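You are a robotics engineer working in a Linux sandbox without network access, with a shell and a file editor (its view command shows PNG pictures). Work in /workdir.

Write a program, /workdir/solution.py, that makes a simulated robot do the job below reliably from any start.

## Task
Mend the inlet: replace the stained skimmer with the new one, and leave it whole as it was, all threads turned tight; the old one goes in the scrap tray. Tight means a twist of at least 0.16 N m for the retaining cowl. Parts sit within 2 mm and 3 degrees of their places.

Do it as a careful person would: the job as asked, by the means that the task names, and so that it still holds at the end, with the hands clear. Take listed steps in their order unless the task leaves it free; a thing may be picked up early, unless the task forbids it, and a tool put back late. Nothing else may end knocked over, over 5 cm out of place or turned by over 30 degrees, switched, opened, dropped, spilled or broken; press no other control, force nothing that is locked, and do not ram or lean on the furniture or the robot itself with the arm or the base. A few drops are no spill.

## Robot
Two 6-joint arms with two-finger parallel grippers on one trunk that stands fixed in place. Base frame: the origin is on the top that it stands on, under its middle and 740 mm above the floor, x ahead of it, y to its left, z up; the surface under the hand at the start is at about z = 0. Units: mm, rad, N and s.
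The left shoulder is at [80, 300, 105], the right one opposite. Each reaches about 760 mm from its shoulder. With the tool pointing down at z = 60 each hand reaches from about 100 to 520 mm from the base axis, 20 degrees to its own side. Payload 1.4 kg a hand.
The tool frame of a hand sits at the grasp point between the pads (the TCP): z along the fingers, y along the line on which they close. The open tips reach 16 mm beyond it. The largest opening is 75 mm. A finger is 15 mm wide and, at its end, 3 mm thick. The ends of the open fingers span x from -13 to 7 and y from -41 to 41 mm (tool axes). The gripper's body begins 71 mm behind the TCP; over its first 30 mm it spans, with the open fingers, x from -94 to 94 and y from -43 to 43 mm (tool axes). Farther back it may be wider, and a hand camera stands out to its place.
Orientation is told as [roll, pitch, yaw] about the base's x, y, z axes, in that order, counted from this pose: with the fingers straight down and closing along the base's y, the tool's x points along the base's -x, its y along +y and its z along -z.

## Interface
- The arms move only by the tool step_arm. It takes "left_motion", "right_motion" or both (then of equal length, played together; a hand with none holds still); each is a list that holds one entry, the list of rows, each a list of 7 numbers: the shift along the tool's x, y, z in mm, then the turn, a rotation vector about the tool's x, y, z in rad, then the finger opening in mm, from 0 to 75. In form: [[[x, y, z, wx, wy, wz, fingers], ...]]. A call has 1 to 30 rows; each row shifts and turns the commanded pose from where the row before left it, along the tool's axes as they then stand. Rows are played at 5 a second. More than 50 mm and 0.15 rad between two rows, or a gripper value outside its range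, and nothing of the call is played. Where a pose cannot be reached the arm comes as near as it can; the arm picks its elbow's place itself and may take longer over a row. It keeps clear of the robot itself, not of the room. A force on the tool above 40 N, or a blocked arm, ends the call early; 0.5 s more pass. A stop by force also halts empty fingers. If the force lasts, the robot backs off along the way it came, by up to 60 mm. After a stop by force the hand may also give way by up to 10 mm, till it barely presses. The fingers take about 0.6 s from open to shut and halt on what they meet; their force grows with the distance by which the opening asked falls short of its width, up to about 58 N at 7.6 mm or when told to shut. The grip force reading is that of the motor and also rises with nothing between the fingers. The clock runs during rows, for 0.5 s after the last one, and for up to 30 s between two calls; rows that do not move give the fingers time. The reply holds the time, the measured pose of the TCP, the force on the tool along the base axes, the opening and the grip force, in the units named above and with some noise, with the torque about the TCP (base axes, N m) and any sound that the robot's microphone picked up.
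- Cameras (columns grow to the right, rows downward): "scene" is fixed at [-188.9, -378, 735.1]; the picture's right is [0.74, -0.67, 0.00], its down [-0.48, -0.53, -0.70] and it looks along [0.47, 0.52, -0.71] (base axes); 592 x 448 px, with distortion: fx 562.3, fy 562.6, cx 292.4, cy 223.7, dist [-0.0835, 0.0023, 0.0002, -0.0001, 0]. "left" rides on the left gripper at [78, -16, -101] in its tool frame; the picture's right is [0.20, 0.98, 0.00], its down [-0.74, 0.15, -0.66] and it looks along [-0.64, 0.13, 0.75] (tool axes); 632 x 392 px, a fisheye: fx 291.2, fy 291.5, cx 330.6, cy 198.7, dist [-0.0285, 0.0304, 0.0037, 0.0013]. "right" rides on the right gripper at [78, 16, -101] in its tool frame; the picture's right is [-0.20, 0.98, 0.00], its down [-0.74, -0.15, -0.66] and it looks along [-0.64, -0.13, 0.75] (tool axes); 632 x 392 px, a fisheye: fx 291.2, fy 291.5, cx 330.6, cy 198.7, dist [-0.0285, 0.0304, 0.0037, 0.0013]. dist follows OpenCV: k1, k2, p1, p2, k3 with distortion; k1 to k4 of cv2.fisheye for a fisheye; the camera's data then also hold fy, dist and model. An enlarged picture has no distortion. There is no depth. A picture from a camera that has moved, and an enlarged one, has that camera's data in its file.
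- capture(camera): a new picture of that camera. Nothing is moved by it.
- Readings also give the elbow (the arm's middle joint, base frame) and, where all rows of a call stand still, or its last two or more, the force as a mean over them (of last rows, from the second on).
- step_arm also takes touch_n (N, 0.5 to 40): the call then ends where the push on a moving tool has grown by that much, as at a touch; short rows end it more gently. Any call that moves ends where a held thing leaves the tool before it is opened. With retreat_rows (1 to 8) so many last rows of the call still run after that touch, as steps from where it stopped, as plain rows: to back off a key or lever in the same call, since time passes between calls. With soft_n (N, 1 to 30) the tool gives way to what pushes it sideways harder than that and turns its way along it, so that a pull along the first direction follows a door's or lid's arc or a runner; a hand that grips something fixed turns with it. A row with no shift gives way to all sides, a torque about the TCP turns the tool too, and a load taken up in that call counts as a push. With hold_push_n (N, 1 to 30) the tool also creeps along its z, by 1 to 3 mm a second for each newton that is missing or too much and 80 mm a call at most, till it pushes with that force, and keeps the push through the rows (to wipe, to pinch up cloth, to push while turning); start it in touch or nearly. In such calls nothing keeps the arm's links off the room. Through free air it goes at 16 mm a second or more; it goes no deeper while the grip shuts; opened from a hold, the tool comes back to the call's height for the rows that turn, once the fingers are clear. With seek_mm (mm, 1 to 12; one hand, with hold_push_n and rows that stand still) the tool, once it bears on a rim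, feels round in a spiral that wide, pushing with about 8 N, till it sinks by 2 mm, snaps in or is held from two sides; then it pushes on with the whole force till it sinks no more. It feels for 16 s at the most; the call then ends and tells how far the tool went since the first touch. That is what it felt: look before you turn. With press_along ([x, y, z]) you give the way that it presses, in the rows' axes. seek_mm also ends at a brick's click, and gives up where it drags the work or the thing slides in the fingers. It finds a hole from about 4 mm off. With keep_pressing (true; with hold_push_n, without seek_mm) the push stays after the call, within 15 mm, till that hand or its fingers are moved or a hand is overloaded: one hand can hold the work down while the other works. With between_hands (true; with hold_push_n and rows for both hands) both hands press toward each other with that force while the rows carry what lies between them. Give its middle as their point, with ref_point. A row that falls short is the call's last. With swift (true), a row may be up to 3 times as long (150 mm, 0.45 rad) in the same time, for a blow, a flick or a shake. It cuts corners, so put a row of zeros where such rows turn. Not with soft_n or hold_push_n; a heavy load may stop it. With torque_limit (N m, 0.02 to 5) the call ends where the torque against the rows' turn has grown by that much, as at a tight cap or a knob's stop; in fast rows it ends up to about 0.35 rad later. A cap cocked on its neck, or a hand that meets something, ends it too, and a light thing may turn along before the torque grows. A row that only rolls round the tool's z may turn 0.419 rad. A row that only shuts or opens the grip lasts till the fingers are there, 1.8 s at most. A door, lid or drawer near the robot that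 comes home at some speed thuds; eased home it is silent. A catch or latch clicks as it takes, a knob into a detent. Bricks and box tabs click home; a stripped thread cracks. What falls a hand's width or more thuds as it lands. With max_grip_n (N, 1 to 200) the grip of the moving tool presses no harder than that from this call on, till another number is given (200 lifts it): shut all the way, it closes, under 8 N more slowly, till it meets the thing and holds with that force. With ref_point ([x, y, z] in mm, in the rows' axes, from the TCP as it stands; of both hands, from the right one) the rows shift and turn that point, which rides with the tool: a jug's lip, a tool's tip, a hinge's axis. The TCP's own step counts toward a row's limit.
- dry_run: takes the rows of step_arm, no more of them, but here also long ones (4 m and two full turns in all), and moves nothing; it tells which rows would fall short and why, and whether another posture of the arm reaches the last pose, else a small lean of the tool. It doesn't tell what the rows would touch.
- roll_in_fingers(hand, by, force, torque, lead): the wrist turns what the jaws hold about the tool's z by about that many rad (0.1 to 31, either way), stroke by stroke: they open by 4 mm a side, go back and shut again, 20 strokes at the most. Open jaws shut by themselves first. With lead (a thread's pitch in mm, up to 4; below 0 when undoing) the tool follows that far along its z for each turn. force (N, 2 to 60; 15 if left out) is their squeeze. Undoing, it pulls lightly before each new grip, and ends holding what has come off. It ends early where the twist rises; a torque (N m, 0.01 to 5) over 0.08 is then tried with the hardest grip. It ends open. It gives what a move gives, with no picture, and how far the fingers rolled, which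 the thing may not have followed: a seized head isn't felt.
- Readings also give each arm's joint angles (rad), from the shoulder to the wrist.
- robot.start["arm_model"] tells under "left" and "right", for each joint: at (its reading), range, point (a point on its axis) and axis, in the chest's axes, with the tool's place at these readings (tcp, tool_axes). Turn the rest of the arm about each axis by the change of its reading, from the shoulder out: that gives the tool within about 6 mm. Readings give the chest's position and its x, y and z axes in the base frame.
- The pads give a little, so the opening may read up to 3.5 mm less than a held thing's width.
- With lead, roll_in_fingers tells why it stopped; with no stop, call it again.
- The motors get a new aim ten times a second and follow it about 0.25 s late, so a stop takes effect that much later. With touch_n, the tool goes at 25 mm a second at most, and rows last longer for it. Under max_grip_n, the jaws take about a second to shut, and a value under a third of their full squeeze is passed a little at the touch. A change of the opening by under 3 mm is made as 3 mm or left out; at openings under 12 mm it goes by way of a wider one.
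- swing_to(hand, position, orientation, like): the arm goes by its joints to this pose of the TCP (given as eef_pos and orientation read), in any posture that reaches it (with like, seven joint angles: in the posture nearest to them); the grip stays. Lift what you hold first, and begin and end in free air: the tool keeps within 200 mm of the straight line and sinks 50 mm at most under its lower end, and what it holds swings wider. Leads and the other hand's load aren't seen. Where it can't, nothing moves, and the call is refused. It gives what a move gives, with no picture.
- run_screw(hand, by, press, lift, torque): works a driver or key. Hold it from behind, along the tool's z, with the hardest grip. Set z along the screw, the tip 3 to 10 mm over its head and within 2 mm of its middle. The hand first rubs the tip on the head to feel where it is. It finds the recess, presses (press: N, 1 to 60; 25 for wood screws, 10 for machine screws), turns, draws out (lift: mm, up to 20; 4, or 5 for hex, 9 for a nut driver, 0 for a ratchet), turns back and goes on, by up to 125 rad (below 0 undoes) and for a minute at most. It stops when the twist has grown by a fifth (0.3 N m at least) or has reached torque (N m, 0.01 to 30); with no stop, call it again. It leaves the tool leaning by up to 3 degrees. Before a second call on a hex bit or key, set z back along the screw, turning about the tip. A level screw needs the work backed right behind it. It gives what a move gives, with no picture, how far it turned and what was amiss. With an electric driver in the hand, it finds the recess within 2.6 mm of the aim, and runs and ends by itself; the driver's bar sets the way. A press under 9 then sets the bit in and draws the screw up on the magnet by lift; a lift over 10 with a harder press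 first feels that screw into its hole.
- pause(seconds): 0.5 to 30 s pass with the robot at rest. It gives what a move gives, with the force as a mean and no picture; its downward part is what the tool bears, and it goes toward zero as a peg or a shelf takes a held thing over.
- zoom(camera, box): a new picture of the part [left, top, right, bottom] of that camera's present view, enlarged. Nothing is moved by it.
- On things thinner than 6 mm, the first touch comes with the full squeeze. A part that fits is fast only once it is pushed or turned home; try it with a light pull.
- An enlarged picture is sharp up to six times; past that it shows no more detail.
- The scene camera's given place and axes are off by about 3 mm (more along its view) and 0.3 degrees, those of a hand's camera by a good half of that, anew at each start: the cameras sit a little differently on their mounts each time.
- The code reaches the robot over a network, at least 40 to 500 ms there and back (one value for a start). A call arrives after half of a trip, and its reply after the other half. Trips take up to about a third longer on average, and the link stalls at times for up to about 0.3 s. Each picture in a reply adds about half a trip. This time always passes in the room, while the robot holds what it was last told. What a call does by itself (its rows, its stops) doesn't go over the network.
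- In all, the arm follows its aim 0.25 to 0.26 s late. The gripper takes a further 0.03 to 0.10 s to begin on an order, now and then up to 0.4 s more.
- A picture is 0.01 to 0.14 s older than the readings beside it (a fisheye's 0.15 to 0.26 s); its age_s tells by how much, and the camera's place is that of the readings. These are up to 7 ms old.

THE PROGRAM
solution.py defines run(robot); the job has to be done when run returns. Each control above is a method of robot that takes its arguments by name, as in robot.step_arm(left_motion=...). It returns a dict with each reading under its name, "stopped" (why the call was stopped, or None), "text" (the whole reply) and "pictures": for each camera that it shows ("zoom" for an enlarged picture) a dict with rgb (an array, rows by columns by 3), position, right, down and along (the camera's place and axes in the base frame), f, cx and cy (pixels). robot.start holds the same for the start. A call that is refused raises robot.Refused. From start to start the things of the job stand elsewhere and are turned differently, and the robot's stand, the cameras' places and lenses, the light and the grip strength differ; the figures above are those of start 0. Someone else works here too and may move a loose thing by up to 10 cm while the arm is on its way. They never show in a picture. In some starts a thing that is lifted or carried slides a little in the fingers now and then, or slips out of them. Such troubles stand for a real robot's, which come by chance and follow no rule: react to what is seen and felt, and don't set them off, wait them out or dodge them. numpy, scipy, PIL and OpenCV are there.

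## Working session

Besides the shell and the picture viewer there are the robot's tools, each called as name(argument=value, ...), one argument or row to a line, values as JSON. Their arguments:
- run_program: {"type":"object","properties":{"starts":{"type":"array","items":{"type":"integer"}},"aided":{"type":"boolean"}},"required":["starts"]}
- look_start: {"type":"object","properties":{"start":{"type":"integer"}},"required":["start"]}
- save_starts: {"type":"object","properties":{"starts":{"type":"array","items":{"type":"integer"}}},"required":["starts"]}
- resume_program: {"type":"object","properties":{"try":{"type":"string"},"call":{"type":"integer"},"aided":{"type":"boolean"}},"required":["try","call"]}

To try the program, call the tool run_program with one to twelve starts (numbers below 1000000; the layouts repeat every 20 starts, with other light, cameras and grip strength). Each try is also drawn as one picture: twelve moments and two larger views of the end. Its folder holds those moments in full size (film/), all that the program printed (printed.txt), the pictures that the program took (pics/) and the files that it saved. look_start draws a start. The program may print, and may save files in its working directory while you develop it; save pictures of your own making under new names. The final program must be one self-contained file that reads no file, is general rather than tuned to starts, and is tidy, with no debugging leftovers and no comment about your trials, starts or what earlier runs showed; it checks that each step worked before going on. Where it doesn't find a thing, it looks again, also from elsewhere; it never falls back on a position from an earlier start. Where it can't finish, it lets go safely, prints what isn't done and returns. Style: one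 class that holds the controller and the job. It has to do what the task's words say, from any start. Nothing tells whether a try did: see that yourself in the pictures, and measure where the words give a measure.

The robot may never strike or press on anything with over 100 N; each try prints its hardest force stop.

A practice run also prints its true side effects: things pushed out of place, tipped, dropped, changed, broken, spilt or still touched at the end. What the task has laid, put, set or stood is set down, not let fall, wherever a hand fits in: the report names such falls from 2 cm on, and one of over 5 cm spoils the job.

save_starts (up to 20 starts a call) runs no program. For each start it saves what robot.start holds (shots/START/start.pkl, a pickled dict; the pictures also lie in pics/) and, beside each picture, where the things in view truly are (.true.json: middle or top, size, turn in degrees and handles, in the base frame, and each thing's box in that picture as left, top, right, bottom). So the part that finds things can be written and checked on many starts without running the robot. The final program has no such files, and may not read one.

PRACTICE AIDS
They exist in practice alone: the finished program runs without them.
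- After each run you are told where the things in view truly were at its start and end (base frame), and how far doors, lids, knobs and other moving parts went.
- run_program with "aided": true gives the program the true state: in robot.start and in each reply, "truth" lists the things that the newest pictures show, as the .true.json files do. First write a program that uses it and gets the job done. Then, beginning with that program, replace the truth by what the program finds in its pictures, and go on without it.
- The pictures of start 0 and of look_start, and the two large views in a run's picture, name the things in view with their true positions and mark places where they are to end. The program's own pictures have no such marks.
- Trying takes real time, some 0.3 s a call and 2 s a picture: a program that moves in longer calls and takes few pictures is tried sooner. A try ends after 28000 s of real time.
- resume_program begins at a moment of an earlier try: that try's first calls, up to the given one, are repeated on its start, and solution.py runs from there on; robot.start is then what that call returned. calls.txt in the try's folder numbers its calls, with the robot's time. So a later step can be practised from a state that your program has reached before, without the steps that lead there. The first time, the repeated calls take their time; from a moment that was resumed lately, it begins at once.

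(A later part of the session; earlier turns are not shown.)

```bash
cd /workdir/dev; sed -n 800,1230p core5.py
```

```text
                break
            if (before - self.state[hand + "_force"]) @ unit(miss[:3]) > self.touch[hand]:
                raise RuntimeError(f"something is in the way of the {hand} hand")
            self.advance(hand, moved(self.tool(hand), 0.8 * miss[:3], 0.8 * miss[3:]), pace)

    def safe_height(self, hand, pose, margin):
        return pose[2, 3] + self.rise_to_clear(carry(pose, self.hull(hand, max(self.opening[hand], self.state[hand + "_width"]))), margin)

    def travel(self, hand, goal, margin=None):
        """Goes up, over what is in the way and down to a pose. A held part is kept low."""
        name = self.load(hand)
        margin, pace, floor = (margin or PARTS[name]["margin"], 10.0, 0.0) if name else (10.0, 20.0, 90.0)
        for _ in range(3):
            start = self.tool(hand)
            poses = [start] + self.between(hand, start, goal, pace)
            heights = np.array([max(floor, self.safe_height(hand, pose, margin)) for pose in poses])
            heights[[0, -1]] = np.maximum(heights[[0, -1]], [start[2, 3], goal[2, 3]])
            heights = np.minimum(np.maximum.accumulate(heights), np.maximum.accumulate(heights[::-1])[::-1])
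            order = np.arange(len(poses))
            heights = (heights - 0.8 * pace * np.abs(order - order[:, None])).max(1)
            poses = [moved(pose, UP * (height - pose[2, 3])) for pose, height in zip(poses, heights)]
            if heights[0] > start[2, 3] + 2:
                self.move(hand, poses[0], 0.6 * pace, 2.0)
            if self.play(hand, self.rows_through(hand, poses[1:]) + self.still(hand, 1)):
                break
        else:
            raise RuntimeError(f"the {hand} hand does not get to {np.round(goal[:3, 3])}")
        if heights[-1] > goal[2, 3] + 1:
            self.move(hand, goal, 0.6 * pace)

    def grip(self, hand, opening, force=200.0):
        self.opening[hand] = float(opening)
        self.play(hand, self.still(hand, 6 if opening == 0 else 4), max_grip_n=float(force))

    def rest(self, hand):
        goal = upright([self.poses[BLOCK][0, 3] - 30, 300 * SIDE[hand], 130], 0.0)
        if np.linalg.norm(gap(self.tool(hand), goal)[:3]) > 15:
            self.travel(hand, goal)

    def make_way_for(self, hand):
        self.rest("left" if hand == "right" else "right")

    def hover(self, hand, place, wish=0.0):
        """Brings a hand's camera over a place, as near as the room allows. Tells whether the arm gets there."""
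        place = np.array([np.clip(place[0], 165, self.poses[BLOCK][0, 3] + 20), place[1], 100 if self.load(hand) else 135])
        yaw, merit = self.choose_yaw(hand, [place], wish=wish)
        if merit > -15:
            self.make_way_for(hand)
            self.opening[hand] = 0.0 if self.load(hand) else 75.0
            self.travel(hand, upright(place, yaw))
        return merit > -15

    # ---- seeing

    def scene(self):
        picture = self.call("capture", camera="scene")["pictures"]["scene"]
        return as_view(picture, camera_pose(picture))

    def view(self, hand, points=None):
        """A picture of a hand's camera, enlarged round the points if any are given. The gripper is masked."""
        camera = self.camera(hand, self.errors[hand])
        eye = self.tool(hand) @ camera
        if points is None:
            picture = self.call("capture", camera=hand)["pictures"][hand]
        else:
            pixels = project(self.lens[hand], carry(inverse(eye), points))
            size = np.array(self.lens[hand]["rgb"].shape[1::-1])
            low = np.clip(pixels.min(0), 0, size - 60)
            high = np.clip(pixels.max(0), low + 60, size)
            picture = self.call("zoom", camera=hand, box=[float(edge) for edge in (*low, *high)])["pictures"]["zoom"]
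        view = as_view(picture, eye)
        finger = np.vstack([FINGER, FINGER + [0, 1, 1.7]]) + [0, self.state[hand + "_width"] / 2, 0]
        for piece in (finger, finger * [1, -1, 1], grid([7], steps(64, 16), [-64, -101])):
            pixels = project(view, carry(inverse(camera), piece))
            cv2.fillConvexPoly(view["free"], cv2.convexHull(np.clip(pixels, -3000, 3000).astype(np.int32)), 0)
        return view

    def model(self, view, name):
        """A function that gives the edges of a thing that show in a view if it has a certain pose."""
        carried = [(self.where(part)[:3, 3], part) for part in self.held if part != name and part not in self.built]

        def edges(pose):
            eye = carry(inverse(pose), view["eye"][:3, 3])
            curve = edges_of(name, eye)
            hiding = [(carry(inverse(pose), foot), part) for foot, part in carried]
            if name == BLOCK:
                hiding += [(UP * height, part) for part, height in self.built.items()]
            for foot, part in hiding:
                for radius, top in PARTS[part]["tiers"]:
                    curve = curve[~behind_cylinder(eye, curve[:, :3], foot, radius + 2, top + 2)]
            return curve if len(curve) else edges_of(name, eye)
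        return edges

    def fit(self, view, name, guess, reach, spread, swing=0.0, axis=UP):
        """A thing's pose in a view and its covariance, or None if it is not near the guess."""
        pose, on_edge, covariance = spot(view, self.model(view, name), guess, reach, 0.6 if name in PARTS else 2.5, spread, swing, axis)
        share, count = (0.45, 30) if name in PARTS else (0.6, 20) if name == BLOCK else (0.65, 45) if name == SPARES else (0.75, 30)
        doubtful = name in (OLD, NEW) or name in PARTS and PARTS[name]["pieces"][0] in self.astray
        if doubtful and not colours_match(view, name, pose):
            return None, None
        return (pose, covariance) if on_edge.mean() > share and on_edge.sum() >= count else (None, None)

    def scan(self, view, name, centre, reach, least=0.2):
        """Likely poses of a thing anywhere within reach of a place, the best first."""
        grain, period = {BLOCK: (3.5, np.pi / 2), SPARES: (6.0, np.pi), SCRAP: (6.0, np.pi)}.get(name, (1.6, 0.01))
        tile = 15 * grain
        places = grid(steps(reach, tile), steps(reach, tile), [0]) + [*centre[:2], 0]
        poses = [frame(place + UP * (self.ground(place) if name in PARTS else 0), UP * yaw)
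                 for place in places for yaw in np.arange(0, period, grain / 28)]
        shifts = grid(steps(7 * grain, grain), steps(7 * grain, grain), [0])
        found = []
        for score, pose in sweep(view, self.model(view, name), poses, shifts, grain):
            taken = [other for other in found if abs(wrap(heading(pose) - heading(other), period)) < 0.35]
            taken += [self.poses[BLOCK]] if name in (SPARES, SCRAP) else []
            if score > least and all(np.linalg.norm(pose[:2, 3] - other[:2, 3]) > 15 * grain for other in taken):
                found.append(pose)
        return found[:4]

    @staticmethod
    def surroundings(name, pose, reach):
        """Points round a thing that a picture of it should take in."""
        radius, top = (PARTS[name]["tiers"][0][0], PARTS[name]["tiers"][-1][1]) if name in PARTS else \
            (68, BLOCK_TOP) if name == BLOCK else (82, TRAY_RIM)
        return carry(pose, np.vstack([ring(radius + reach, height, 12)[:, :3] for height in (0, top)]))

    def observe(self, hand, name, guess=None, reach=8.0):
        """Looks closely at where a thing should stand and notes its pose if it is there."""
        name = BLOCK if name in self.built else name
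        guess = self.where(name) if guess is None else guess
        view = self.view(hand, self.surroundings(name, guess, reach))
        if name in PARTS:
            pose, _ = self.fit(view, name, guess, reach, [2, 2, 2, 0.01, 0.01, 1e-4])
        else:
            pose, _ = self.fit(view, name, guess, reach, [3, 3, 2.5, 0.002, 0.002, 0.05], swing=0.15)
        if pose is None or abs(pose[2, 3] - guess[2, 3]) > (6 if name in PARTS else 9):
            return False
        self.poses[name] = frame(pose[:3, 3], UP * heading(pose))
        return True

    def search_here(self, hand, name, centre, reach):
        guesses = self.scan(self.view(hand), name, centre, reach)
        if name in PARTS:
            return any(self.observe(hand, name, self.grounded(guess[:3, 3])) for guess in guesses)
        return any(self.observe(hand, name, guess, 12.0) for guess in guesses)

    def find(self, hand, name, near=None, reach=130.0):
        """Makes sure of where a thing is: first where it was, then round there, then from other places."""
        name = BLOCK if name in self.built else name
        if name in self.poses and self.observe(hand, name, reach=12.0):
            return
        if name in self.loose():
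            self.lose(name)
            raise RuntimeError(f"the {name} is no longer where it was")
        centre = (self.where(name) if near is None else near)[:3, 3]
        if self.tool(hand)[2, 3] > 85 and np.linalg.norm((self.tool(hand)[:3, 3] - centre)[:2]) < 80 and self.search_here(hand, name, centre, reach):
            return
        for x, y in ((0, 0), (-50, 70), (-50, -70), (-110, 0), (20, 50), (20, -50)):
            if self.hover(hand, centre + [x, y, 0]) and self.search_here(hand, name, centre, reach):
                return
        raise RuntimeError(f"the {name} is not to be seen")

    def measure_grip(self, name):
        """Measures how a part sits in the fingers now, and tells whether that is still as they took it.

        One that cannot be made out is taken to hang from the fingertips.
        """
        (hand, grip), part, start = self.held[name], PARTS[name], self.where(name)
        slack = max(0.0, part["tiers"][0][1] + TIPS - grip[2, 3] - 4)
        for drop, reach, swing in [(0.0, 4.0, 0.06)] + [(drop, 14.0, 0.45) for drop in np.arange(0, slack + 1, 11.0)]:
            guess = moved(start, -drop * UP)
            view = self.view(hand, self.surroundings(name, guess, reach + 4))
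            pose, _ = self.fit(view, name, guess, reach, [2, 2, 2, 0.01, 0.05, 1e-4], swing, axis=(0, 1, 0))
            if pose is not None:
                grip = inverse(self.tool(hand)) @ pose
                self.held[name] = (hand, grip)
                return np.abs(grip[:3, 3] - UP * part["grasp"]).max() < part["play"] and tilt(grip) < 0.09
        self.held[name] = (hand, moved(grip, slack * UP))
        raise RuntimeError(f"the {name} is not to be made out in the fingers")

    def check_grip(self, name):
        if not self.measure_grip(name):
            raise RuntimeError(f"the {name} has slid in the fingers")
        return self.where(name)

    def on_block(self, hand, name, guess):
        """A part's pose relative to the block, or None if it is not near the guess."""
        self.find(hand, BLOCK)
        guess = self.poses[BLOCK] @ guess
        view = self.view(hand, self.surroundings(name, guess, 8.0))
        for reach, swing in ((5.0, 0.0), (10.0, 0.2)):
            pose, _ = self.fit(view, name, guess, reach, [2, 2, 2, 0.06, 0.06, 1e-4], swing, inverse(guess)[:3, :3] @ view["eye"][:3, 0])
            if pose is not None:
                return inverse(self.poses[BLOCK]) @ pose
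        return None

    def seated(self, hand, name):
        seat = frame(UP * PARTS[name]["seat"])
        pose = self.on_block(hand, name, seat)
        return pose is not None and np.linalg.norm(pose[:3, 3] - seat[:3, 3]) < 2.2 and tilt(pose) < 0.04

    # ---- finding the inlet and learning the arms' errors

    def find_camera_mount(self, hand):
        """Corrects the camera's place on its hand by the outline of the fingers."""
        half = FINGER_OUTLINE + [0, self.state[hand + "_width"] / 2, 0]
        pieces = ((0, 1, 12, 0.1), (1, 2, 3, 0.2), (3, 4, 5, 0.2), (4, 5, 14, 0.1))
        finger = np.vstack([line(half[a], half[b], count, margin, (LIGHT, -1, 1)) for a, b, count, margin in pieces])
        curve = np.vstack([finger, finger * [1, -1, 1, 1, -1, 1, 1, -1, 1]])
        view = as_view(self.lens[hand], self.mount[hand])
        view["layers"][LIGHT] = view["rgb"][..., 1] / 100.0
        shifts = grid(steps(5, 0.5), steps(5, 0.5), [0]) @ self.mount[hand][:3, :3].T
        pose = sweep(view, lambda _: curve, [np.eye(4)], shifts, 0.8)[0][1]
        pose, on_edge, _ = fit_edges(view, curve, pose, np.array([3.0] * 3 + [1e-5] * 3), (5, 3, 3))
        if on_edge.mean() > 0.6:
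            self.mount[hand] = inverse(pose) @ self.mount[hand]

    def find_inlet(self):
        """Finds the block with its cowl in the scene picture. Both arms are then made to agree with this place."""
        for _ in range(3):
            view = self.scene()
            block, cowl = self.model(view, BLOCK), self.model(view, COWL)
            seat = frame(UP * self.built[COWL])

            def inlet(pose):
                return np.vstack([block(pose)[::2], cowl(pose @ seat)[::2] + np.r_[seat[:3, 3], np.zeros(6)]])

            poses = [frame([x, y, 0], UP * yaw) for x, y in grid(np.arange(150, 440, 45.0), steps(225, 45.0)) for yaw in steps(0.7, 0.175)]
            score, pose = sweep(view, inlet, poses, grid(steps(21, 3.0), steps(21, 3.0), [0]), 3.0)[0]
            if score > 0.45:
                self.poses[BLOCK] = pose
                return
        raise RuntimeError("the inlet is not to be seen")

    def sight(self, hand, reach):
        """The block's pose before the camera and its covariance, however wrong the arm's readings are."""
        guess = self.poses[BLOCK]
        view = self.view(hand, self.surroundings(BLOCK, guess, reach))
        pose, covariance = self.fit(view, BLOCK, guess, reach, [10, 10, 7, 0.06, 0.06, 0.06], swing=0.15)
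        return None if pose is None else (self.angles(hand), inverse(view["eye"]) @ pose, covariance)

    def learn(self, hand, sightings):
        """Fits the arm's errors and the block's heading to sightings. Gives the worst miss in standard deviations."""
        noise = np.diag([0.6] * 3 + [0.0025] * 3) ** 2
        weights = [np.linalg.cholesky(np.linalg.inv(noise + 4 * covariance)).T for _, _, covariance in sightings]

        def block(v):
            return frame([*self.poses[BLOCK][:2, 3], 0], UP * (heading(self.poses[BLOCK]) + v[-1]))

        def misses(v):
            errors = v[:-1] * ARM_SPREAD
            seen = [self.true_pose(hand, angles, errors) @ self.camera(hand, errors) @ pose for angles, pose, _ in sightings]
            return np.concatenate([weight @ gap(np.eye(4), inverse(pose) @ block(v)) for weight, pose in zip(weights, seen)] + [v])

        fit = least_squares(misses, np.r_[self.errors[hand] / ARM_SPREAD, 0], max_nfev=8)
        self.errors[hand], self.poses[BLOCK] = fit.x[:-1] * ARM_SPREAD, block(fit.x)
        return np.abs(fit.fun[:6 * len(sightings)]).max()

    def calibrate(self, hand):
        for _ in range(3):
            sightings, worst = [], 0.0
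            for x, y, z, yaw in STATIONS:
                place = self.poses[BLOCK][:3, 3] * [1, 1, 0] + [x, y * SIDE[hand], z]
                place[0] = max(place[0], 165.0)
                self.travel(hand, upright(place, yaw * SIDE[hand]))
                self.touch[hand] = float(np.clip(10 + 2 * np.linalg.norm(self.state[hand + "_force"]), self.touch[hand], 35))
                sighting = self.sight(hand, 12.0 if sightings else 35.0)
                if sighting is None:
                    for guess in self.scan(self.view(hand), BLOCK, self.poses[BLOCK][:3, 3], 150.0):
                        before, self.poses[BLOCK] = self.poses[BLOCK], guess
                        sighting = self.sight(hand, 12.0)
                        if sighting:
                            sightings = []
                            break
                        self.poses[BLOCK] = before
                if sighting:
                    sightings.append(sighting)
                    worst = self.learn(hand, sightings)
            if len(sightings) >= len(STATIONS) - 1 and worst < 5:
                return
        raise RuntimeError(f"the {hand} hand gets no steady view of the block")

    def survey(self, hand):
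        """Learns an arm's errors and finds out which tray stands on its side."""
        for each in SIDE:
            self.rest(each)
        self.calibrate(hand)
        for tray in (SCRAP, SPARES):
            if tray not in self.hand_at:
                with suppress(RuntimeError):
                    self.find(hand, tray, moved(self.poses[BLOCK], [-10, 175 * SIDE[hand], 0]))
                    self.hand_at[tray] = hand
                    return
        raise RuntimeError(f"no tray is to be seen on the {hand}")

    # ---- taking and placing

    def straddle(self, hand, name, yaw=None):
        """Brings the open fingers down on either side of a part, looking at it all the way."""
        part = PARTS[name]
        low, high = part["grasp"], part["tiers"][-1][1] + TIPS + 12

        def above(height):
            return upright(self.where(name)[:3, 3] + UP * height, turn)

        self.make_way_for(hand)
        for _ in range(5):
            if name == NEW and self.beneath(self.poses[NEW][:3, 3]) == SPARES:
                self.find_spare()
            first, turn = self.where(name)[:3, 3], yaw
            self.opening[hand] = part["opening"]
            if yaw is None:
                guide = UPPER if name == UPPER else self.beneath(first)
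                turn = self.choose_yaw(hand, [first + UP * low, first + UP * (low + 25)], name, None, heading(self.where(guide)) if guide else None)[0]
            self.travel(hand, above(high))
            self.find(hand, name)
            for height, within in ((low + 13, 1.3), (low, 1.0)):
                if np.linalg.norm(self.where(name)[:3, 3] - first) > 10:
                    break
                self.move(hand, above(height), 8.0, within)
                if not self.observe(hand, name, reach=5.0):
                    break
            else:
                if np.linalg.norm(gap(self.tool(hand), above(low))[:3]) > 1.3:
                    self.move(hand, above(low), 4.0, 1.0)
                return
        raise RuntimeError(f"the fingers do not get round the {name}")

    def clasp(self, hand, name, force=200.0):
        self.grip(hand, 0, force)
        if not -5 < self.state[hand + "_width"] - 2 * PARTS[name]["tiers"][0][0] < 0.3:
            self.grip(hand, PARTS[name]["opening"])
            raise RuntimeError(f"the fingers did not shut on the {name}")
        tool = self.tool(hand)
        self.held[name] = (hand, inverse(tool) @ frame(self.where(name)[:3, 3], UP * heading(tool)))

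    def release(self, name):
        hand = self.held[name][0]
        self.poses[name] = frame(self.where(name)[:3, 3], UP * heading(self.where(name)))
        del self.held[name]
        self.grip(hand, PARTS[name]["opening"])
        if name in self.built:
            del self.poses[name]

    def holding(self, name, foot, yaw):
        """The tool's pose that puts a held part upright with its foot at a place."""
        return frame(foot, UP * yaw) @ inverse(self.held[name][1])

    def spacer_held(self, name):
        """Tells whether the white ring's lower edge shows where a lifted stack has its foot."""
        pose = self.where(name)
        view = self.view(self.held[name][0], self.surroundings(name, pose, 8.0))
        arc = ring(19, 0, 120)[:, :3]
        arc = arc[arc[:, :2] @ unit(carry(inverse(pose), view["eye"][:3, 3])[:2]) > 13]
        pixels = project(view, carry(inverse(view["eye"]) @ pose, [arc - 1.8 * UP, arc + 2.5 * UP]))
        below, above = view["layers"][LIGHT].ravel()[pixel_index(view, pixels)].mean(1)
        return above - below > 0.3

    def raise_off(self, name):
        """Lifts a held part straight off what it stands on."""
        hand, foot = self.held[name][0], self.where(name)[:3, 3]
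        yaw = self.yaw(hand, self.tool(hand))
        self.built.pop(name, None)
        self.poses.pop(name, None)
        self.move(hand, self.holding(name, foot + 5.5 * UP, yaw), 1.5, 1.3)
        self.check_grip(name)
        if PARTS[name]["pieces"][:2] == STACK[:2] and not self.spacer_held(name):
            raise RuntimeError(f"the {SPACER} stayed behind")
        rise = self.safe_height(hand, self.holding(name, foot, yaw), PARTS[name]["margin"]) - self.holding(name, foot, yaw)[2, 3]
        for height in np.linspace(5.5, rise, int(np.ceil(max(0, rise - 9) / 25)) + 1)[1:]:
            self.move(hand, self.holding(name, foot + height * UP, yaw), 4.0, 1.5)
            self.check_grip(name)

    def pick(self, name):
        hand = self.hand_for(name)
        self.straddle(hand, name)
        self.clasp(hand, name)
        self.raise_off(name)

    def touch_down(self, name, foot, yaw, press):
        hand = self.held[name][0]
        self.play(hand, self.rows_to(hand, self.holding(name, foot - 2 * UP, yaw), 0.8), touch_n=5.0)
        self.play(hand, self.still(hand, 6), hold_push_n=press)

    def set_down(self, name, foot):
        """Stands a held part on the table or in a tray."""
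        hand = self.held[name][0]
        yaw = self.choose_yaw(hand, [foot + UP * PARTS[name]["grasp"]], name)[0]
        self.travel(hand, self.holding(name, foot + (PARTS[name]["margin"] + 5) * UP, yaw))
        self.measure_grip(name)
        self.move(hand, self.holding(name, foot + 5 * UP, yaw), 3.0, 1.5)
        for _ in range(3):
            self.touch_down(name, foot, yaw, 5.0)
            if self.where(name)[2, 3] < foot[2] + 4.5:
                break
        else:
            raise RuntimeError(f"something is in the way of the {name}")
        self.release(name)
        standing = self.observe(hand, name, frame(foot, UP * yaw))
        self.withdraw(hand, name)
        if not standing:
            self.lose(name)
            raise RuntimeError(f"the {name} does not stand where it was put")

    def withdraw(self, hand, name):
        tool, foot = self.tool(hand), self.where(name)[:3, 3]
        self.move(hand, upright([*tool[:2, 3], foot[2] + PARTS[name]["tiers"][0][1] + TIPS + 8], self.yaw(hand, tool)), 8.0)

    def free_places(self, name, count=1, view=None):
        """The best places on the near side of the block where a held part and the open hand have room, and a view shows nothing."""
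        block, radius = self.poses[BLOCK][:3, 3], PARTS[name]["tiers"][0][0]
        first, wish = (125.0, -0.5) if name == COWL else (100.0, 0.2)
        toward = np.arctan2(-block[1], -block[0])
        rated = []
        for distance, angle in grid(first + np.arange(0, 61, 15.0), toward + steps(1.2, 0.15)):
            foot = np.array([block[0] + distance * np.cos(angle), block[1] + distance * np.sin(angle), 0.0])
            room = self.clearance(ring(radius, 0, 12, foot[:2])[:, :3] - 100 * UP, name)
            clutter = 0.0 if view is None else 200 * unevenness(view, foot + grid(steps(radius + 15, 3), steps(radius + 15, 3), [10]))
            rated.append((min(room, 45.0) - clutter - 0.2 * distance - 12 * abs(angle - toward - wish), tuple(foot)))
        hands = {self.held[name][0], self.hand_for(name)}
        places = (np.array(foot) for _, foot in sorted(rated, reverse=True)[:30])
        places = (foot for foot in places if all(self.choose_yaw(hand, [foot + UP * PARTS[name]["grasp"]], name)[1] > 9 for hand in hands))
        places = list(islice(places, count))
        if not places:
            raise RuntimeError(f"there is no free place for the {name}")
        return places

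    def seat(self, name, height, yaw=None):
        """Lowers a held part over what is built and presses it onto its seat, which is at this height."""
        hand = self.held[name][0]
        top = max([BOSS_TIERS[-1][1]] + [level + PARTS[part]["tiers"][-1][1] for part, level in self.built.items()])
        over = top + PARTS[name]["margin"]
```

```bash
cd /workdir/dev; sed -n 1230,1682p core5.py
```

```text
        over = top + PARTS[name]["margin"]
        if yaw is None:
            axis = self.poses[BLOCK][:3, 3]
            yaw = self.choose_yaw(hand, [axis + UP * (level + PARTS[name]["grasp"]) for level in (height, over)], name)[0]
        for _ in range(4):
            axis = self.poses[BLOCK][:3, 3]
            beside = unit((self.where(name)[:3, 3] - axis) * [1, 1, 0]) * (PARTS[name]["tiers"][0][0] + 33)
            self.travel(hand, self.holding(name, axis + UP * over + beside, yaw))
            self.check_grip(name)
            self.travel(hand, self.holding(name, axis + UP * over, yaw))
            self.find(hand, BLOCK)
            if np.linalg.norm(self.poses[BLOCK][:2, 3] - axis[:2]) < 15:
                break
        levels = [level for level in (top + 4, top - 13, top - 35) if level > height + 10] + [height + 7, height + 5]
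        for level in levels:
            self.check_grip(name)
            goal = self.holding(name, self.poses[BLOCK][:3, 3] + UP * level, yaw)
            self.move(hand, goal, 3.0, 0.6 if level < height + 6 else 1.0)
            self.observe(hand, BLOCK, reach=5.0)
        foot = self.poses[BLOCK][:3, 3] + UP * height
        self.check_grip(name)
        self.touch_down(name, foot, yaw, 8.0)
        for attempt in range(3):
            self.observe(hand, BLOCK, reach=5.0)
            foot = self.poses[BLOCK][:3, 3] + UP * height
            if abs(self.check_grip(name)[2, 3] - foot[2] + 1.5) < 3.3:
                return
            self.play(hand, self.still(hand, 8), hold_push_n=10.0, **({"seek_mm": 4.0} if attempt else {}))
        raise RuntimeError(f"the {name} does not go down onto its seat")

    def fit_part(self, name):
        hand = self.hand_for(name)
        self.pick(name)
        self.seat(name, PARTS[name]["seat"])
        self.release(name)
        seated = self.seated(hand, name)
        self.withdraw(hand, name)
        if not seated:
            self.lose(name)
            raise RuntimeError(f"the {name} does not sit in its place")
        del self.poses[name]
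        self.built[name] = PARTS[name]["seat"]

    # ---- the cowl's thread

    def stroke_ends(self, hand):
        bearing = self.bearing(hand, self.poses[BLOCK][:3, 3])
        return bearing - 1.72, bearing + 1.72

    def turn_cowl(self, angle, pace, **options):
        """Turns the held cowl about the inlet's axis, following the thread. Gives the angle that the hand turned."""
        hand, foot = self.held[COWL][0], self.where(COWL)[:3, 3]
        start = self.yaw(hand, self.tool(hand))
        turns = np.linspace(0, angle, int(abs(angle) / pace) + 2)[1:]
        poses = [self.holding(COWL, foot + UP * THREAD_PITCH * turn / (2 * np.pi), start + turn) for turn in turns]
        self.play(hand, self.rows_through(hand, poses) + self.still(hand, 1), **options)
        return self.yaw(hand, self.tool(hand)) - start

    def regrip_cowl(self, hand, yaw, force=200.0):
        if COWL in self.held:
            self.release(COWL)
        self.move(hand, upright(self.where(COWL)[:3, 3] + UP * PARTS[COWL]["grasp"], yaw), 10.0)
        self.find(hand, BLOCK)
        self.move(hand, upright(self.where(COWL)[:3, 3] + UP * PARTS[COWL]["grasp"], yaw), 10.0, 1.2)
        self.clasp(hand, COWL, force)

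    def cowl_rise(self, hand):
        """Measures how far the cowl stands above its seat."""
        pose = self.on_block(hand, COWL, frame(UP * self.built[COWL]))
        if pose is None:
            raise RuntimeError(f"the {COWL} is not to be seen on the block")
        self.built[COWL] = pose[2, 3]
        return pose[2, 3] - PARTS[COWL]["seat"]

    def cowl_is_free(self, hand):
        """Tells whether the thread has run out and the held cowl follows a light lift."""
        if max(self.built[COWL] - PARTS[COWL]["seat"], self.cowl_rise(hand)) < THREAD_LENGTH - 0.9:
            return False
        tool = self.tool(hand)
        self.move(hand, moved(tool, 4 * UP), 0.8, 1.2)
        if self.cowl_rise(hand) > THREAD_LENGTH + 1.5:
            return True
        self.move(hand, tool, 0.8, 1.0)
        return False

    def unscrew_cowl(self, hand):
        self.straddle(hand, COWL, self.stroke_ends(hand)[0])
        self.clasp(hand, COWL)
        for number in range(12):
            if self.cowl_is_free(hand):
                del self.built[COWL]
                self.check_grip(COWL)
                self.raise_off(COWL)
                return
            start, end = self.stroke_ends(hand)
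            if number:
                self.regrip_cowl(hand, start)
            loosened = self.built[COWL] > PARTS[COWL]["seat"] + THREAD_PITCH
            self.turn_cowl(end - start, 0.13, torque_limit=0.35 if loosened else 1.5)
        raise RuntimeError(f"the {COWL} does not come off")

    def screw_cowl(self, hand):
        if COWL in self.built:
            self.straddle(hand, COWL, self.stroke_ends(hand)[1])
            self.clasp(hand, COWL, TURNING_GRIP)
        else:
            self.pick(COWL)
            self.seat(COWL, PARTS[COWL]["seat"] + THREAD_LENGTH, self.stroke_ends(hand)[1])
            self.built[COWL] = self.where(COWL)[2, 3] - self.poses[BLOCK][2, 3]
        for number in range(12):
            end, start = self.stroke_ends(hand)
            if number:
                self.regrip_cowl(hand, start, TURNING_GRIP if number < 7 else 200.0)
            stopped = self.turn_cowl(end - start, 0.08, torque_limit=0.25) > end - start + 0.06
            if self.cowl_rise(hand) < 1.2 and (stopped or number >= 7) and self.tighten_cowl(hand):
                self.release(COWL)
                self.withdraw(hand, COWL)
                return
        raise RuntimeError(f"the {COWL} does not get tight")

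    def tighten_cowl(self, hand):
        """Turns on in small steps till the twist is well over what is asked, or begins to carry the block along."""
        self.regrip_cowl(hand, self.stroke_ends(hand)[1] - 1.0)
        before = None
        for _ in range(24):
            self.play(hand, [[0.0, 0.0, 0.0, 0.0, 0.0, 0.03, 0.0]] + self.still(hand, 1))
            self.find(hand, BLOCK)
            before = heading(self.poses[BLOCK]) if before is None else before
            twist, dragged = self.state[hand + "_torque"][2], wrap(before - heading(self.poses[BLOCK]))
            if twist > 0.55 or twist > 0.25 and dragged > 0.015:
                return True
        return False

    # ---- putting things right after a slip

    def suspects(self, view, piece):
        """Places in a view where the middle of a piece may be: at round things and at things of its colour."""
        centre, eye = self.astray[piece], view["eye"][:3, 3]
        rounds = [carry(pose, middle(piece)) for pose in self.scan(view, piece, centre, 190.0)]
        marks = sum(zip_longest(rounds, islice(blobs(view, piece, centre, 260.0), 4)), ())
        places = []
        for mark in (mark for mark in marks if mark is not None):
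            ray = eye + (mark - eye) * (eye[2] - np.arange(80.0, 0, -2)[:, None]) / (eye[2] - mark[2])
            places.append(next(point for point in ray if point[2] < self.ground(point) + middle(piece)[2] + 6))
        taken = []
        for place in [*places, carry(self.on_inlet(piece), middle(piece))]:
            match = of_hue(view, piece, place + grid(steps(15, 3), steps(15, 3), [0]))
            if match.sum() > 20 and place[0] < self.poses[BLOCK][0, 3] + 90 and all(np.linalg.norm(place - other) > 9 for other in taken):
                taken.append(place)
                yield place

    def credible(self, view, piece, pose):
        """Tells whether a piece could lie so: it has its colour there, runs into nothing and is not where another is known to be."""
        centre, corners = carry(pose, middle(piece)), carry(pose, corner_rings(piece)[:, :3])
        others = [carry(self.where(name), middle(part) + UP * FLANGE * number)
                  for name in (*self.built, *self.loose()) for number, part in enumerate(PARTS[name]["pieces"])]
        apart = piece == COWL or all((np.abs(centre - other) > [10, 10, 6.5]).any() for other in others)
        return apart and min(corners[:, 2].min(), self.clearance(corners, inside=self.beneath(centre))) > -7 and colours_match(view, piece, pose)

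    def found(self, hand, name, pose):
        """Notes where a part that was astray has turned up. If it sits on its seat, it counts as built."""
        self.astray = {piece: place for piece, place in self.astray.items() if piece not in PARTS[name]["pieces"]}
        self.poses[name] = frame(pose[:3, 3]) if stands(pose) else pose
        height = self.on_inlet(name)[2, 3] - self.poses[BLOCK][2, 3]
        if stands(pose) and np.linalg.norm(gap(pose, self.on_inlet(name))[:3]) < 6 and (name == COWL or self.seated(hand, name)):
            self.built[name] = height
            del self.poses[name]

    def find_lots(self, hand, view, centre):
        """Looks for pieces of the stack that still stand on one another."""
        for name, part in PARTS.items():
            if len(part["pieces"]) > 1 and {*part["pieces"]} <= {*self.astray}:
                guesses = [self.grounded(guess[:3, 3]) for guess in self.scan(view, name, centre, 190.0, 0.4)]
                guesses = [guess for guess in guesses if self.clearance(carry(guess, [UP]), inside=self.beneath(guess[:3, 3])) > 0]
                if any(self.observe(hand, name, guess) for guess in [*guesses, self.on_inlet(name)]):
                    self.found(hand, name, self.poses[name])

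    def find_scrap(self, hand, view):
        """Looks for the stained skimmer in the scrap tray by its colour alone, for there it may lie in any way."""
        places = carry(self.poses[SCRAP], grid(steps(42, 7), steps(35, 7), [TRAY_FLOOR]))
        counts = [of_hue(view, OLD, place + middle(OLD) + grid(steps(12, 3), steps(12, 3), [0])).sum() for place in places]
        if max(counts) > 40:
            self.found(hand, OLD, frame(places[np.argmax(counts)]))

    def close_view(self, hand, piece, centre):
        return self.view(hand, centre + np.vstack([np.eye(3), -np.eye(3)]) * (PIECES[piece]["tiers"][0][0] * 1.5 + 18))

    def gather_clues(self, hand, overview, piece):
        """Ways in which a piece may lie, each as score, piece, pose and the view that shows it. One that plainly stands is found."""
        clues = []
        for place in self.suspects(overview, piece):
            view = self.close_view(hand, piece, place)
            ways = [(score, pose) for score, pose in tumbled(view, piece, place, 12.0) if score > 0.3 and self.credible(view, piece, pose)]
            if ways and stands(ways[0][1]) and all(pose[2, 2] > 0.95 or score < ways[0][0] - 0.1 for score, pose in ways):
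                if self.observe(hand, piece, frame(ways[0][1][:3, 3])):
                    self.found(hand, piece, self.poses[piece])
                    return []
            clues += [(score, piece, pose, view) for score, pose in ways[:3]]
            if ways and ways[0][0] > 0.5:
                break
        return clues

    def confirm(self, hand, clues):
        """Notes the poses of those pieces whose clues hold from this new side, the surest first."""
        rated = []
        for score, piece, pose, earlier in clues:
            view = self.close_view(hand, piece, carry(pose, middle(piece)))
            again, seen = polish(view, piece, pose, 8.0)
            pose = triangulate(piece, [(earlier, pose), (view, seen)])
            if again > 0.3 and score + again > 0.8 and pose is not None:
                rated.append((score + again, piece, pose, view))
        for _, piece, pose, view in sorted(rated, key=lambda clue: -clue[0]):
            if piece in self.astray and self.credible(view, piece, pose):
                height = carry(pose, corner_rings(piece)[:, :3])[:, 2].min() - self.ground(carry(pose, middle(piece)))
                self.found(hand, piece, moved(pose, -UP * height) if abs(height) < 5 else pose)

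    def seek(self):
        """Looks round for the pieces that are astray, till all are found or one that was found has to be taken up first."""
        clues = []
        for number, yaw in enumerate([0.0, -1.3, 0.8, -2.4] * 4):
            if not self.astray or number > 3 and self.awkward():
                return
            piece, centre = next(iter(self.astray.items()))
            place = clues[0][2][:3, 3] if number % 2 and clues else centre + [*ROUND[number // 2], 0]
            hand = self.hand_at[SPARES if place[1] * SIDE[self.hand_at[SPARES]] > -70 else SCRAP]
            if not self.hover(hand, place, yaw * SIDE[hand]):
                continue
            self.observe(hand, BLOCK)
            view = self.view(hand)
            if OLD in self.astray and hand == self.hand_for(OLD) and self.observe(hand, SCRAP, reach=12.0):
                self.find_scrap(hand, view)
            self.find_lots(hand, view, centre)
            self.confirm(hand, [clue for clue in clues if clue[1] in self.astray][:10])
            clues = sorted((clue for piece in list(self.astray) for clue in self.gather_clues(hand, view, piece)), key=lambda clue: -clue[0])

    def awkward(self):
        """The loose parts that their hand cannot take as they lie, or that lie on the block or on something else."""
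        names = []
        for name in self.loose():
            foot = self.poses[name][:3, 3]
            if name == OLD and self.scrapped():
                continue
            if (not stands(self.poses[name]) or foot[2] > TRAY_FLOOR + 4
                    or self.choose_yaw(self.hand_for(name), [foot + UP * PARTS[name]["grasp"]], name)[1] < 0):
                names.append(name)
        return names

    def rate_slanted(self, hand, pose, hull, name):
        """The merit of a pose of the hand by the room round it. The wrist keeps off the robot, and the leaflet leans back behind the block."""
        points = carry(pose, hull)
        wrist = 6 + carry(pose, [0, 0, -240])[0] - min(140.0, pose[0, 3])
        leaflet = self.poses[BLOCK][0, 3] + 70 - (points @ [1, 0, -0.3]).max()
        return 3 * min(6.0, wrist, leaflet, self.clearance(points, name, self.beneath(pose[:3, 3]))) - self.strain(hand, pose)

    def holds_on(self, name):
        """Ways to take a part however it lies, each as merit, name, hand and the tool's pose. The best lean toward its upright."""
        pose = self.poses[name]
        centre, hull = carry(pose, middle(PARTS[name]["pieces"][0])), self.hull(None, PARTS[name]["opening"])
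        for yaw, slant in grid(np.arctan2(pose[1, 2], pose[0, 2]) + np.arange(12) * np.pi / 6, steps(SLANT, SLANT / 5)):
            tool = upright(centre, yaw) @ frame(turn=[0, slant, 0]) @ frame([0, 0, 5 - TIPS])
            rise = max(0.0, self.rise_to_clear(carry(tool, hull), 1.5, name, self.beneath(centre)))
            if abs(tool[:3, 1] @ pose[:3, 2]) < 0.2 and rise < 12:
                tool = moved(tool, UP * min(rise, 8.0))
                askew = 0.0 if name == OLD else np.arccos(np.clip(-tool[:3, 2] @ pose[:3, 2], -1, 0.98))
                cost = 5 * max(0.0, rise - 4.5) + 25 * askew + 4 * abs(slant)
                merits = {hand: self.rate_slanted(hand, tool, hull, name) + 3 * (hand == self.hand_for(name)) for hand in SIDE}
                yield from ((merit - cost, name, hand, tool) for hand, merit in merits.items() if merit > -12)

    def take_up(self, name, hand, tool):
        """Takes a part with the tool at this pose. What lies close by may be moved too, and is to be looked for anew."""
        pose = self.poses[name]
        self.make_way_for(hand)
        self.opening[hand] = PARTS[name]["opening"]
        self.travel(hand, moved(tool, 40 * UP))
        self.move(hand, moved(tool, 15 * UP), 8.0, 1.5)
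        for other in self.loose():
            if np.linalg.norm(self.poses[other][:3, 3] - pose[:3, 3]) < 45:
                self.lose(other)
        with suppress(RuntimeError):
            self.move(hand, tool, 3.0, 1.5)
        self.held[name] = (hand, inverse(self.tool(hand)) @ pose)
        self.grip(hand, 0)
        self.astray = {piece: place for piece, place in self.astray.items() if piece not in PARTS[name]["pieces"]}

    def ways_down(self, name, foot, wanted):
        """Poses of the tool that rest a held part on a place and lean toward a wanted slant, each with its merit."""
        (hand, grip), bearing = self.held[name], self.bearing(self.held[name][0], foot)
        hull, turned = self.hull(hand, PARTS[name]["opening"]), self.yaw(hand, self.tool(hand))
        for yaw, slant in grid(bearing + steps(2.1, 0.3), np.unique(np.clip(wanted, -SLANT, SLANT) * np.linspace(0, 1, 6))):
            tool = upright(foot, yaw) @ frame(turn=[0, slant, 0])
            tool = moved(tool, foot - carry(tool @ grip, middle(name)))
            tool = moved(tool, UP * (foot[2] - carry(tool, hull)[:, 2].min()))
            yield self.rate_slanted(hand, tool, hull, name) - 25 * abs(wanted - slant) - 0.5 * abs(yaw - turned), tool

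    def unload(self, name):
        """Puts down whatever a hand holds of a part, as nearly upright as can be, to be looked at anew. Scrap goes to its tray."""
        if stands(self.where(name)):
            with suppress(RuntimeError):
                self.measure_grip(name)
        hand, grip = self.held[name]
        tool = self.tool(hand)
        self.move(hand, moved(tool, UP * max(10.0, self.safe_height(hand, tool, 20.0) - tool[2, 3])), 4.0)
        if name == OLD and hand == self.hand_for(OLD):
            places, wanted = [self.carry_to_scrap()], 0.0
        else:
            wanted = np.arctan2(grip[0, 2], -grip[2, 2])
            places = self.free_places(name, 10 if abs(wanted) > 0.3 else 1, self.scene())
        ways = [(merit - 0.5 * rank, tool) for rank, foot in enumerate(places) for merit, tool in self.ways_down(name, foot, wanted)]
        tool = max(ways, key=lambda way: way[0])[1]
        self.travel(hand, moved(tool, 30 * UP), 20.0)
        lowest = moved(tool, UP * (places[0][2] - carry(tool, self.hull(hand, self.state[hand + "_width"], laden=False))[:, 2].min()))
        for _ in range(2):
            self.play(hand, self.rows_to(hand, lowest, 2.0), touch_n=5.0)
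        press, axis = dict(hold_push_n=5.0, press_along=[*map(float, -tool[2, :3])]), self.where(name)[:3, 2]
        self.play(hand, self.still(hand, 6), **press)
        self.lose(name)
        if wanted and name != COWL and abs(axis[2]) < 0.55:
            # It rests on its rim. Drawn toward its foot in a light grip, it turns in the fingers and tips upright.
            self.grip(hand, 0, 8.0)
            way = unit(axis * [-1, -1, 0]) * PARTS[name]["tiers"][0][0] * (np.arccos(axis[2]) - 0.6)
            self.play(hand, self.rows_to(hand, moved(self.tool(hand), way), 1.5), **press)
        self.grip(hand, PARTS[name]["opening"])
        self.move(hand, moved(self.tool(hand), 50 * UP), 8.0)

    def empty_hands(self):
        for name in list(self.held):
            if name in self.built:
                self.release(name)
            else:
                self.unload(name)

    def check_inlet(self):
        """Tells whether the uppermost of the open inlet's parts still sits in its place."""
        if COWL in self.built or not self.built:
            return True
        hand, top = self.hand_at[SPARES], max(self.built, key=self.built.get)
        if any(self.hover(hand, self.poses[BLOCK][:3, 3], yaw * SIDE[hand]) and self.seated(hand, top) for yaw in (0.0, -1.3)):
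            return True
        self.lose(top)
        return False

    def recover(self):
        """Empties the hands, finds what has fallen and stands it where it can be taken again."""
        for _ in range(14):
            self.empty_hands()
            self.seek()
            holds = [hold for name in self.awkward() for hold in self.holds_on(name)]
            if holds:
                self.take_up(*max(holds, key=lambda hold: hold[0])[1:])
            elif self.astray or self.awkward():
                raise LookupError(f"the {' and the '.join([*self.astray, *self.awkward()])} cannot be got at")
            elif self.check_inlet():
                return
        raise LookupError("the parts cannot all be stood up")

    # ---- the job

    def find_spare(self):
        hand = self.hand_at[SPARES]
        self.make_way_for(hand)
        self.travel(hand, upright(self.poses[SPARES][:3, 3] * [1, 1, 0] + [-20, 0, 110], 0.0))
        self.find(hand, SPARES)
        self.find(hand, NEW, self.poses[SPARES])

    def remove_cowl(self):
        if COWL in self.built:
            self.unscrew_cowl(self.hand_for(COWL))
            self.set_down(COWL, *self.free_places(COWL))

    def remove_stack(self):
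        for name in sorted({*self.built} - {OLD}, key=self.built.get, reverse=True):
            self.pick(name)
            self.set_down(name, *self.free_places(name))

    def carry_to_scrap(self):
        """Brings the held stained skimmer over the scrap tray, and gives the middle of the tray's floor."""
        hand = self.hand_for(OLD)
        for _ in range(4):
            centre = self.poses[SCRAP][:3, 3] * [1, 1, 0]
            yaw = self.choose_yaw(hand, [centre + UP * (TRAY_FLOOR + PARTS[OLD]["grasp"])], OLD, wish=0.0)[0]
            self.travel(hand, upright(centre + 58 * UP, yaw))
            self.find(hand, SCRAP)
            if np.linalg.norm(self.poses[SCRAP][:2, 3] - centre[:2]) < 20:
                break
        return self.poses[SCRAP][:3, 3] + UP * TRAY_FLOOR

    def scrap_skimmer(self):
        if self.scrapped():
            return
        self.pick(OLD)
        self.set_down(OLD, self.carry_to_scrap())
        self.find(self.hand_for(OLD), SCRAP)
        if not self.scrapped():
            raise RuntimeError(f"the {OLD} is not in the {SCRAP}")

    def build(self, *pieces):
        """Fits those of the pieces that are not on the block, in their order."""
        for piece in pieces:
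            for name in self.loose():
                if PARTS[name]["pieces"][0] == piece:
                    self.fit_part(name)

    def close_inlet(self):
        self.build(NEW, *STACK)
        self.screw_cowl(self.hand_for(COWL))

    def insist(self, step):
        """Does a step. After trouble things are put right, and it is tried again."""
        for attempt in range(TRIES):
            try:
                if attempt:
                    self.recover()
                return step()
            except RuntimeError as trouble:
                if attempt == TRIES - 1:
                    raise
                print(f"Trying again: {trouble}.")

    def let_go(self):
        for _ in range(2):
            with suppress(RuntimeError, self.robot.Refused):
                self.empty_hands()
        for hand in SIDE:
            with suppress(RuntimeError, self.robot.Refused):
                if BLOCK in self.poses and not self.load(hand):
                    self.rest(hand)

    def mend(self):
        plan = [("find the inlet", self.find_inlet),
                ("look round with the right hand", lambda: self.survey("right")),
                ("look round with the left hand", lambda: self.survey("left")),
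                ("find the new skimmer", self.find_spare),
                ("take the cowl off", self.remove_cowl),
                ("take the rings and cones off", self.remove_stack),
                ("put the stained skimmer in the scrap tray", self.scrap_skimmer),
                ("fit the new skimmer", lambda: self.build(NEW)),
                ("fit the rings and cones", lambda: self.build(NEW, *STACK)),
                ("screw the cowl on tight", self.close_inlet)]
        for hand in SIDE:
            self.find_camera_mount(hand)
        try:
            while plan:
                self.insist(plan[0][1])
                plan.pop(0)
        except (RuntimeError, LookupError, self.robot.Refused) as trouble:
            print(f"Stopped: {trouble}. Not done: {'; '.join(words for words, _ in plan)}.")
        self.let_go()
        if not plan:
            print("The inlet is mended.")


def run(robot):
    InletJob(robot).mend()
```

```bash
cd /workdir/dev; cat devtail.py; cat build.py; cat mk.sh; cat e_stage.py; cat lg.sh
```

```text
import pickle,time,traceback
T0=time.time()
np.set_printoptions(precision=2,suppress=True,linewidth=200)
_spot=spot; _sweep=sweep; LAST={}
def spot(*a,**k):
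    r=_spot(*a,**k); LAST['spot']=r; return r
def sweep(*a,**k):
    r=_sweep(*a,**k); LAST['sweep']=r; return r
TRUE={SPACER:'white spacer ring',INSULATOR:'beige insulator ring'}
def short(n): return 'stack of ' if n==UPPER else ('+'.join(p[:2] for p in n.split(' + ')).ljust(9) if '+' in n else n[:9].ljust(9))
def brief(piece,pose): return '%s %s t%.0f az%.0f'%(piece[:4],carry(pose,middle(piece)).round().tolist(),np.degrees(np.arccos(np.clip(pose[2,2],-1,1))),np.degrees(np.arctan2(pose[1,2],pose[0,2])))
_polish=polish; _tri=triangulate
def polish(v,p,pose,reach):
    r=_polish(v,p,pose,reach); LAST['polish']=r; return r
def triangulate(piece,x):
    r=_tri(piece,x); LAST['dev'].say('  tri',brief(piece,x[0][1]),'| %.2f'%LAST['polish'][0],brief(piece,x[1][1]),'->',None if r is None else brief(piece,r)); return r
class Dev(InletJob):
    def truth(s):
        for t in s.state.get('truth',[]):
            if 'centre' in t and any(w in t['name'] for w in('ring','cone','skimmer','cowl')): s.say('   TRUE',t['name'],t['centre'],'tilt',t['tilt'])
    def gather_clues(s,hand,view,piece):
        r=super().gather_clues(hand,view,piece); s.say('  clues',piece,['%.2f '%c[0]+brief(piece,c[2]) for c in sorted(r,key=lambda c:-c[0])[:4]]); return r
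    def suspects(s,view,piece):
        r=list(super().suspects(view,piece)); s.say('  suspects',piece,[p.round().tolist() for p in r]); return r
    def found(s,hand,name,pose):
        super().found(hand,name,pose); s.say('  FOUND',short(name),brief(name,pose),'built' if name in s.built else 'loose'); s.truth()
    def take_up(s,name,hand,tool):
        s.say('> take_up',name,hand,tool[:3,3].round(),'yaw %.0f slant %.0f'%(np.degrees(heading(tool)),np.degrees(np.arcsin(tool[2,0])))); super().take_up(name,hand,tool)

    def __init__(s,robot):
        LAST['dev']=s; s.log=[]; s.out=open('dev.txt','w'); s.snaps={}; s.depth=0
        if 'SNAP' in globals():
            import base64,zlib
            s.__dict__.update(pickle.loads(zlib.decompress(base64.b64decode(SNAP)))); s.robot=robot
            for p in s.lens.values(): p['rgb']=np.zeros(p['rgb'],np.uint8)
            s.base=s.__dict__.get('total',0); s.__dict__.setdefault('astray',{})
            for d in (s.poses,s.built,s.held):
                for k in list(d): d[UPPER if k.startswith('stack of') else k]=d.pop(k)
        else:
            s.base=0
            super().__init__(robot)
    def snap(s):
        d={k:v for k,v in s.__dict__.items() if k not in('robot','log','out','snaps','base','depth')}
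        d['state']={k:v for k,v in s.state.items() if k!='pictures'}
        d['lens']={c:{**p,'rgb':p['rgb'].shape} for c,p in s.lens.items()}
        d['total']=s.n()
        s.snaps[d['total']]=pickle.dumps(d)
    def n(s): return s.base+len(s.log)
    def say(s,*a): print('#%d t%.0f'%(s.n(),s.state['clock']),*a,file=s.out,flush=True)
    def call(s,name,**k):
        s.snap(); r=super().call(name,**k)
        s.log.append((name,k,{**r,'pictures':{c:{**p,'rgb':cv2.imencode('.jpg',p['rgb'],[cv2.IMWRITE_JPEG_QUALITY,95,cv2.IMWRITE_JPEG_SAMPLING_FACTOR,cv2.IMWRITE_JPEG_SAMPLING_FACTOR_444])[1]} for c,p in r.get('pictures',{}).items()}}))
        if name not in('capture','zoom'):
            if name!='step_arm': return r
            h='left' if 'left_motion' in k else 'right'
            extra=[l[:110] for l in r['text'].split('\n') if not l.startswith(('left_','right_','chest','clock','left joints','right joints')) and 'by as much as was asked' not in l]
            s.show(h,'  . %d rows %s'%(len(k[h+'_motion'][0]),' '.join('%s=%.3g'%(a[:8],b) for a,b in k.items() if 'motion' not in a and 'along' not in a)))
            if extra: s.say('  NOTE',extra)
        return r
    def show(s,h,tag=''):
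        T=s.tool(h); L=s.state; e=np.degrees(Rotation.from_matrix(T[:3,:3]@DOWN).as_euler('xyz'))
        s.say(tag,h[0],T[:3,3].round(1),e.round(1),'F',L[h+'_force'],L[h+'_torque'][2],'w',L[h+'_width'],L[h+'_grip_force'],'q%.2f'%L[h+'_joint angles'][4])
    def fit(s,view,name,guess,*a,**k):
        r=super().fit(view,name,guess,*a,**k); pose,oe,cov=LAST['spot']
        t=[t for t in s.state.get('truth',[]) if t['name']==TRUE.get(name.split(' + ')[0],name.split(' + ')[0]) and 'centre' in t]
        s.say('  fit',short(name),'ok' if r[0] is not None else 'FAIL','%.2f/%d'%(oe.mean(),oe.sum()),pose[:3,3].round(1),'d',(pose[:3,3]-guess[:3,3]).round(1),'tilt %.1f yaw %.1f'%(np.degrees(tilt(pose)),np.degrees(heading(pose))),
              *(['true',t[0]['centre'][:2],t[0]['foot_top_z'][0],t[0]['tilt'],t[0]['yaw']] if t else []))
        im=view['rgb'].copy()
        for u in outline(view,pose,s.model(view,name)(pose))[0]:
            if np.abs(u).max()<3000: cv2.circle(im,(int(round(u[0])),int(round(u[1]))),1,(0,255,0) if r[0] is not None else (255,0,0),-1)
        cv2.imwrite('s%04d.jpg'%s.n(),im[...,::-1],[cv2.IMWRITE_JPEG_QUALITY,80])
        return r
    def scan(s,view,name,*a):
        r=super().scan(view,name,*a); s.say('  scan',short(name),'%.2f'%LAST['sweep'][0][0],[p[:3,3].round().tolist() for p in r]); return r
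    def learn(s,h,x):
        r=super().learn(h,x); s.say('  learn %.1f'%r,np.degrees(s.errors[h][:9]).round(1),s.errors[h][15:].round(),s.poses[BLOCK][:2,3]); return r
    def save(s):
        s.snap(); pickle.dump((s.robot.start,s.log),open('log.pkl','wb')); pickle.dump(s.snaps,open('snaps.pkl','wb')); s.say('real %.0f cpu %.0f'%(time.time()-T0,time.process_time()))
def _mind(s,h):
    try: InletJob.mind_load(s,h)
    except RuntimeError as e: s.say('!! SLIP',repr(e)); raise
Dev.mind_load=_mind
def _wrap(n):
    def f(s,*a,**k):
        s.say('>',n,*[x if isinstance(x,str) else np.round(x,2) for x in a if isinstance(x,(str,float)) or getattr(x,'shape',0)==(3,)])
        try: r=getattr(InletJob,n)(s,*a,**k)
        except Exception as e: s.say('!!',n,repr(e)); raise
        if r is not None and not isinstance(r,(np.ndarray,list)): s.say('<',n,r)
        return r
    setattr(Dev,n,f)
for _n in WRAP if 'WRAP' in globals() else 'find_inlet calibrate straddle raise_off set_down free_places seat fit_part scrap_skimmer cowl_rise unscrew_cowl screw_cowl tighten_cowl turn_cowl let_go survey find_spare spacer_held recover seek unload lose check_inlet hover remove_stack'.split(): _wrap(_n)
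def run(robot):
    d=Dev(robot)
    try: exp(d)
    finally: d.save()
import sys,pickle,zlib,base64
# build.py core exp [run call]
s=open(sys.argv[1]).read().split('\n\ndef run(')[0]+open('devtail.py').read()+open(sys.argv[2]).read()
if len(sys.argv)>3:
    sn=pickle.load(open(f'../runs/{sys.argv[3]}/snaps.pkl','rb'))[int(sys.argv[4])]
    s+='\nSNAP=%r\n'%base64.b64encode(zlib.compress(sn))
open('../solution.py','w').write(s)
#!/bin/bash
# mk.sh RUN CALL 'body'
cd /workdir/dev; (cat e_stage.py; echo "def exp(d): $3") > e10.py; python3 build.py core5.py e10.py $1 $2; date
def stage(d,name,off,to=None):
    """carry a held part on its usual path (to the inlet, or from it to a foot place) and let go off mm from the axis"""
    hand=d.held[name][0]; b=d.poses[BLOCK][:3,3]
    top=max([48]+[l+PARTS[p]['tiers'][-1][1] for p,l in d.built.items()])
    start=d.tool(hand); goal=d.holding(name,b+UP*(top+7) if to is None else to+UP*12,d.yaw(hand,start))
    poses=[start]+d.between(hand,start,goal,5.)
    h=np.array([d.safe_height(hand,p,7.) for p in poses]); h[[0,-1]]=np.maximum(h[[0,-1]],[start[2,3],goal[2,3]])
    h=np.minimum(np.maximum.accumulate(h),np.maximum.accumulate(h[::-1])[::-1]); o=np.arange(len(poses)); h=(h-4*np.abs(o-o[:,None])).max(1)
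    poses=[moved(p,UP*(z-p[2,3])) for p,z in zip(poses,h)]
    d.move(hand,poses[0],6.,2.)
    poses=[p for p in poses if (np.linalg.norm(p[:2,3]-b[:2])>off)==(to is None)]
    d.play(hand,d.rows_through(hand,poses[1::2]+poses[-1:])+d.still(hand,1))
    foot=d.where(name)[:3,3]; print('drop',name,'at',foot.round(),'off',np.linalg.norm(foot[:2]-b[:2]).round())
    d.lose(name); d.grip(hand,46. if name!=COWL else 62.); d.opening[hand]=0.; d.call('pause',seconds=2); d.play(hand,d.still(hand,6)); d.truth()
def finish(d,steps):
    try:
        d.insist(d.recover)
        for st in steps: d.insist(st)
    except (RuntimeError,LookupError) as e: print('Stopped',e)
    d.truth(); d.let_go()
#!/bin/bash
date; cd /workdir/runs/$1*; grep -v "  \. \|inlet blo ok\|< hover" dev.txt | cut -c1-210 | awk '/TRUE/{k=$0; sub(/^#[0-9]+ t[0-9]+ +/,"",k); if(k in s) next; s[k]=1} {print}' | sed -n "${2:-1,120}p"
```

```bash
cd /workdir/dev; cat full.py; python3 build.py core5.py full.py
```

```text
def exp(d): d.mend()
```

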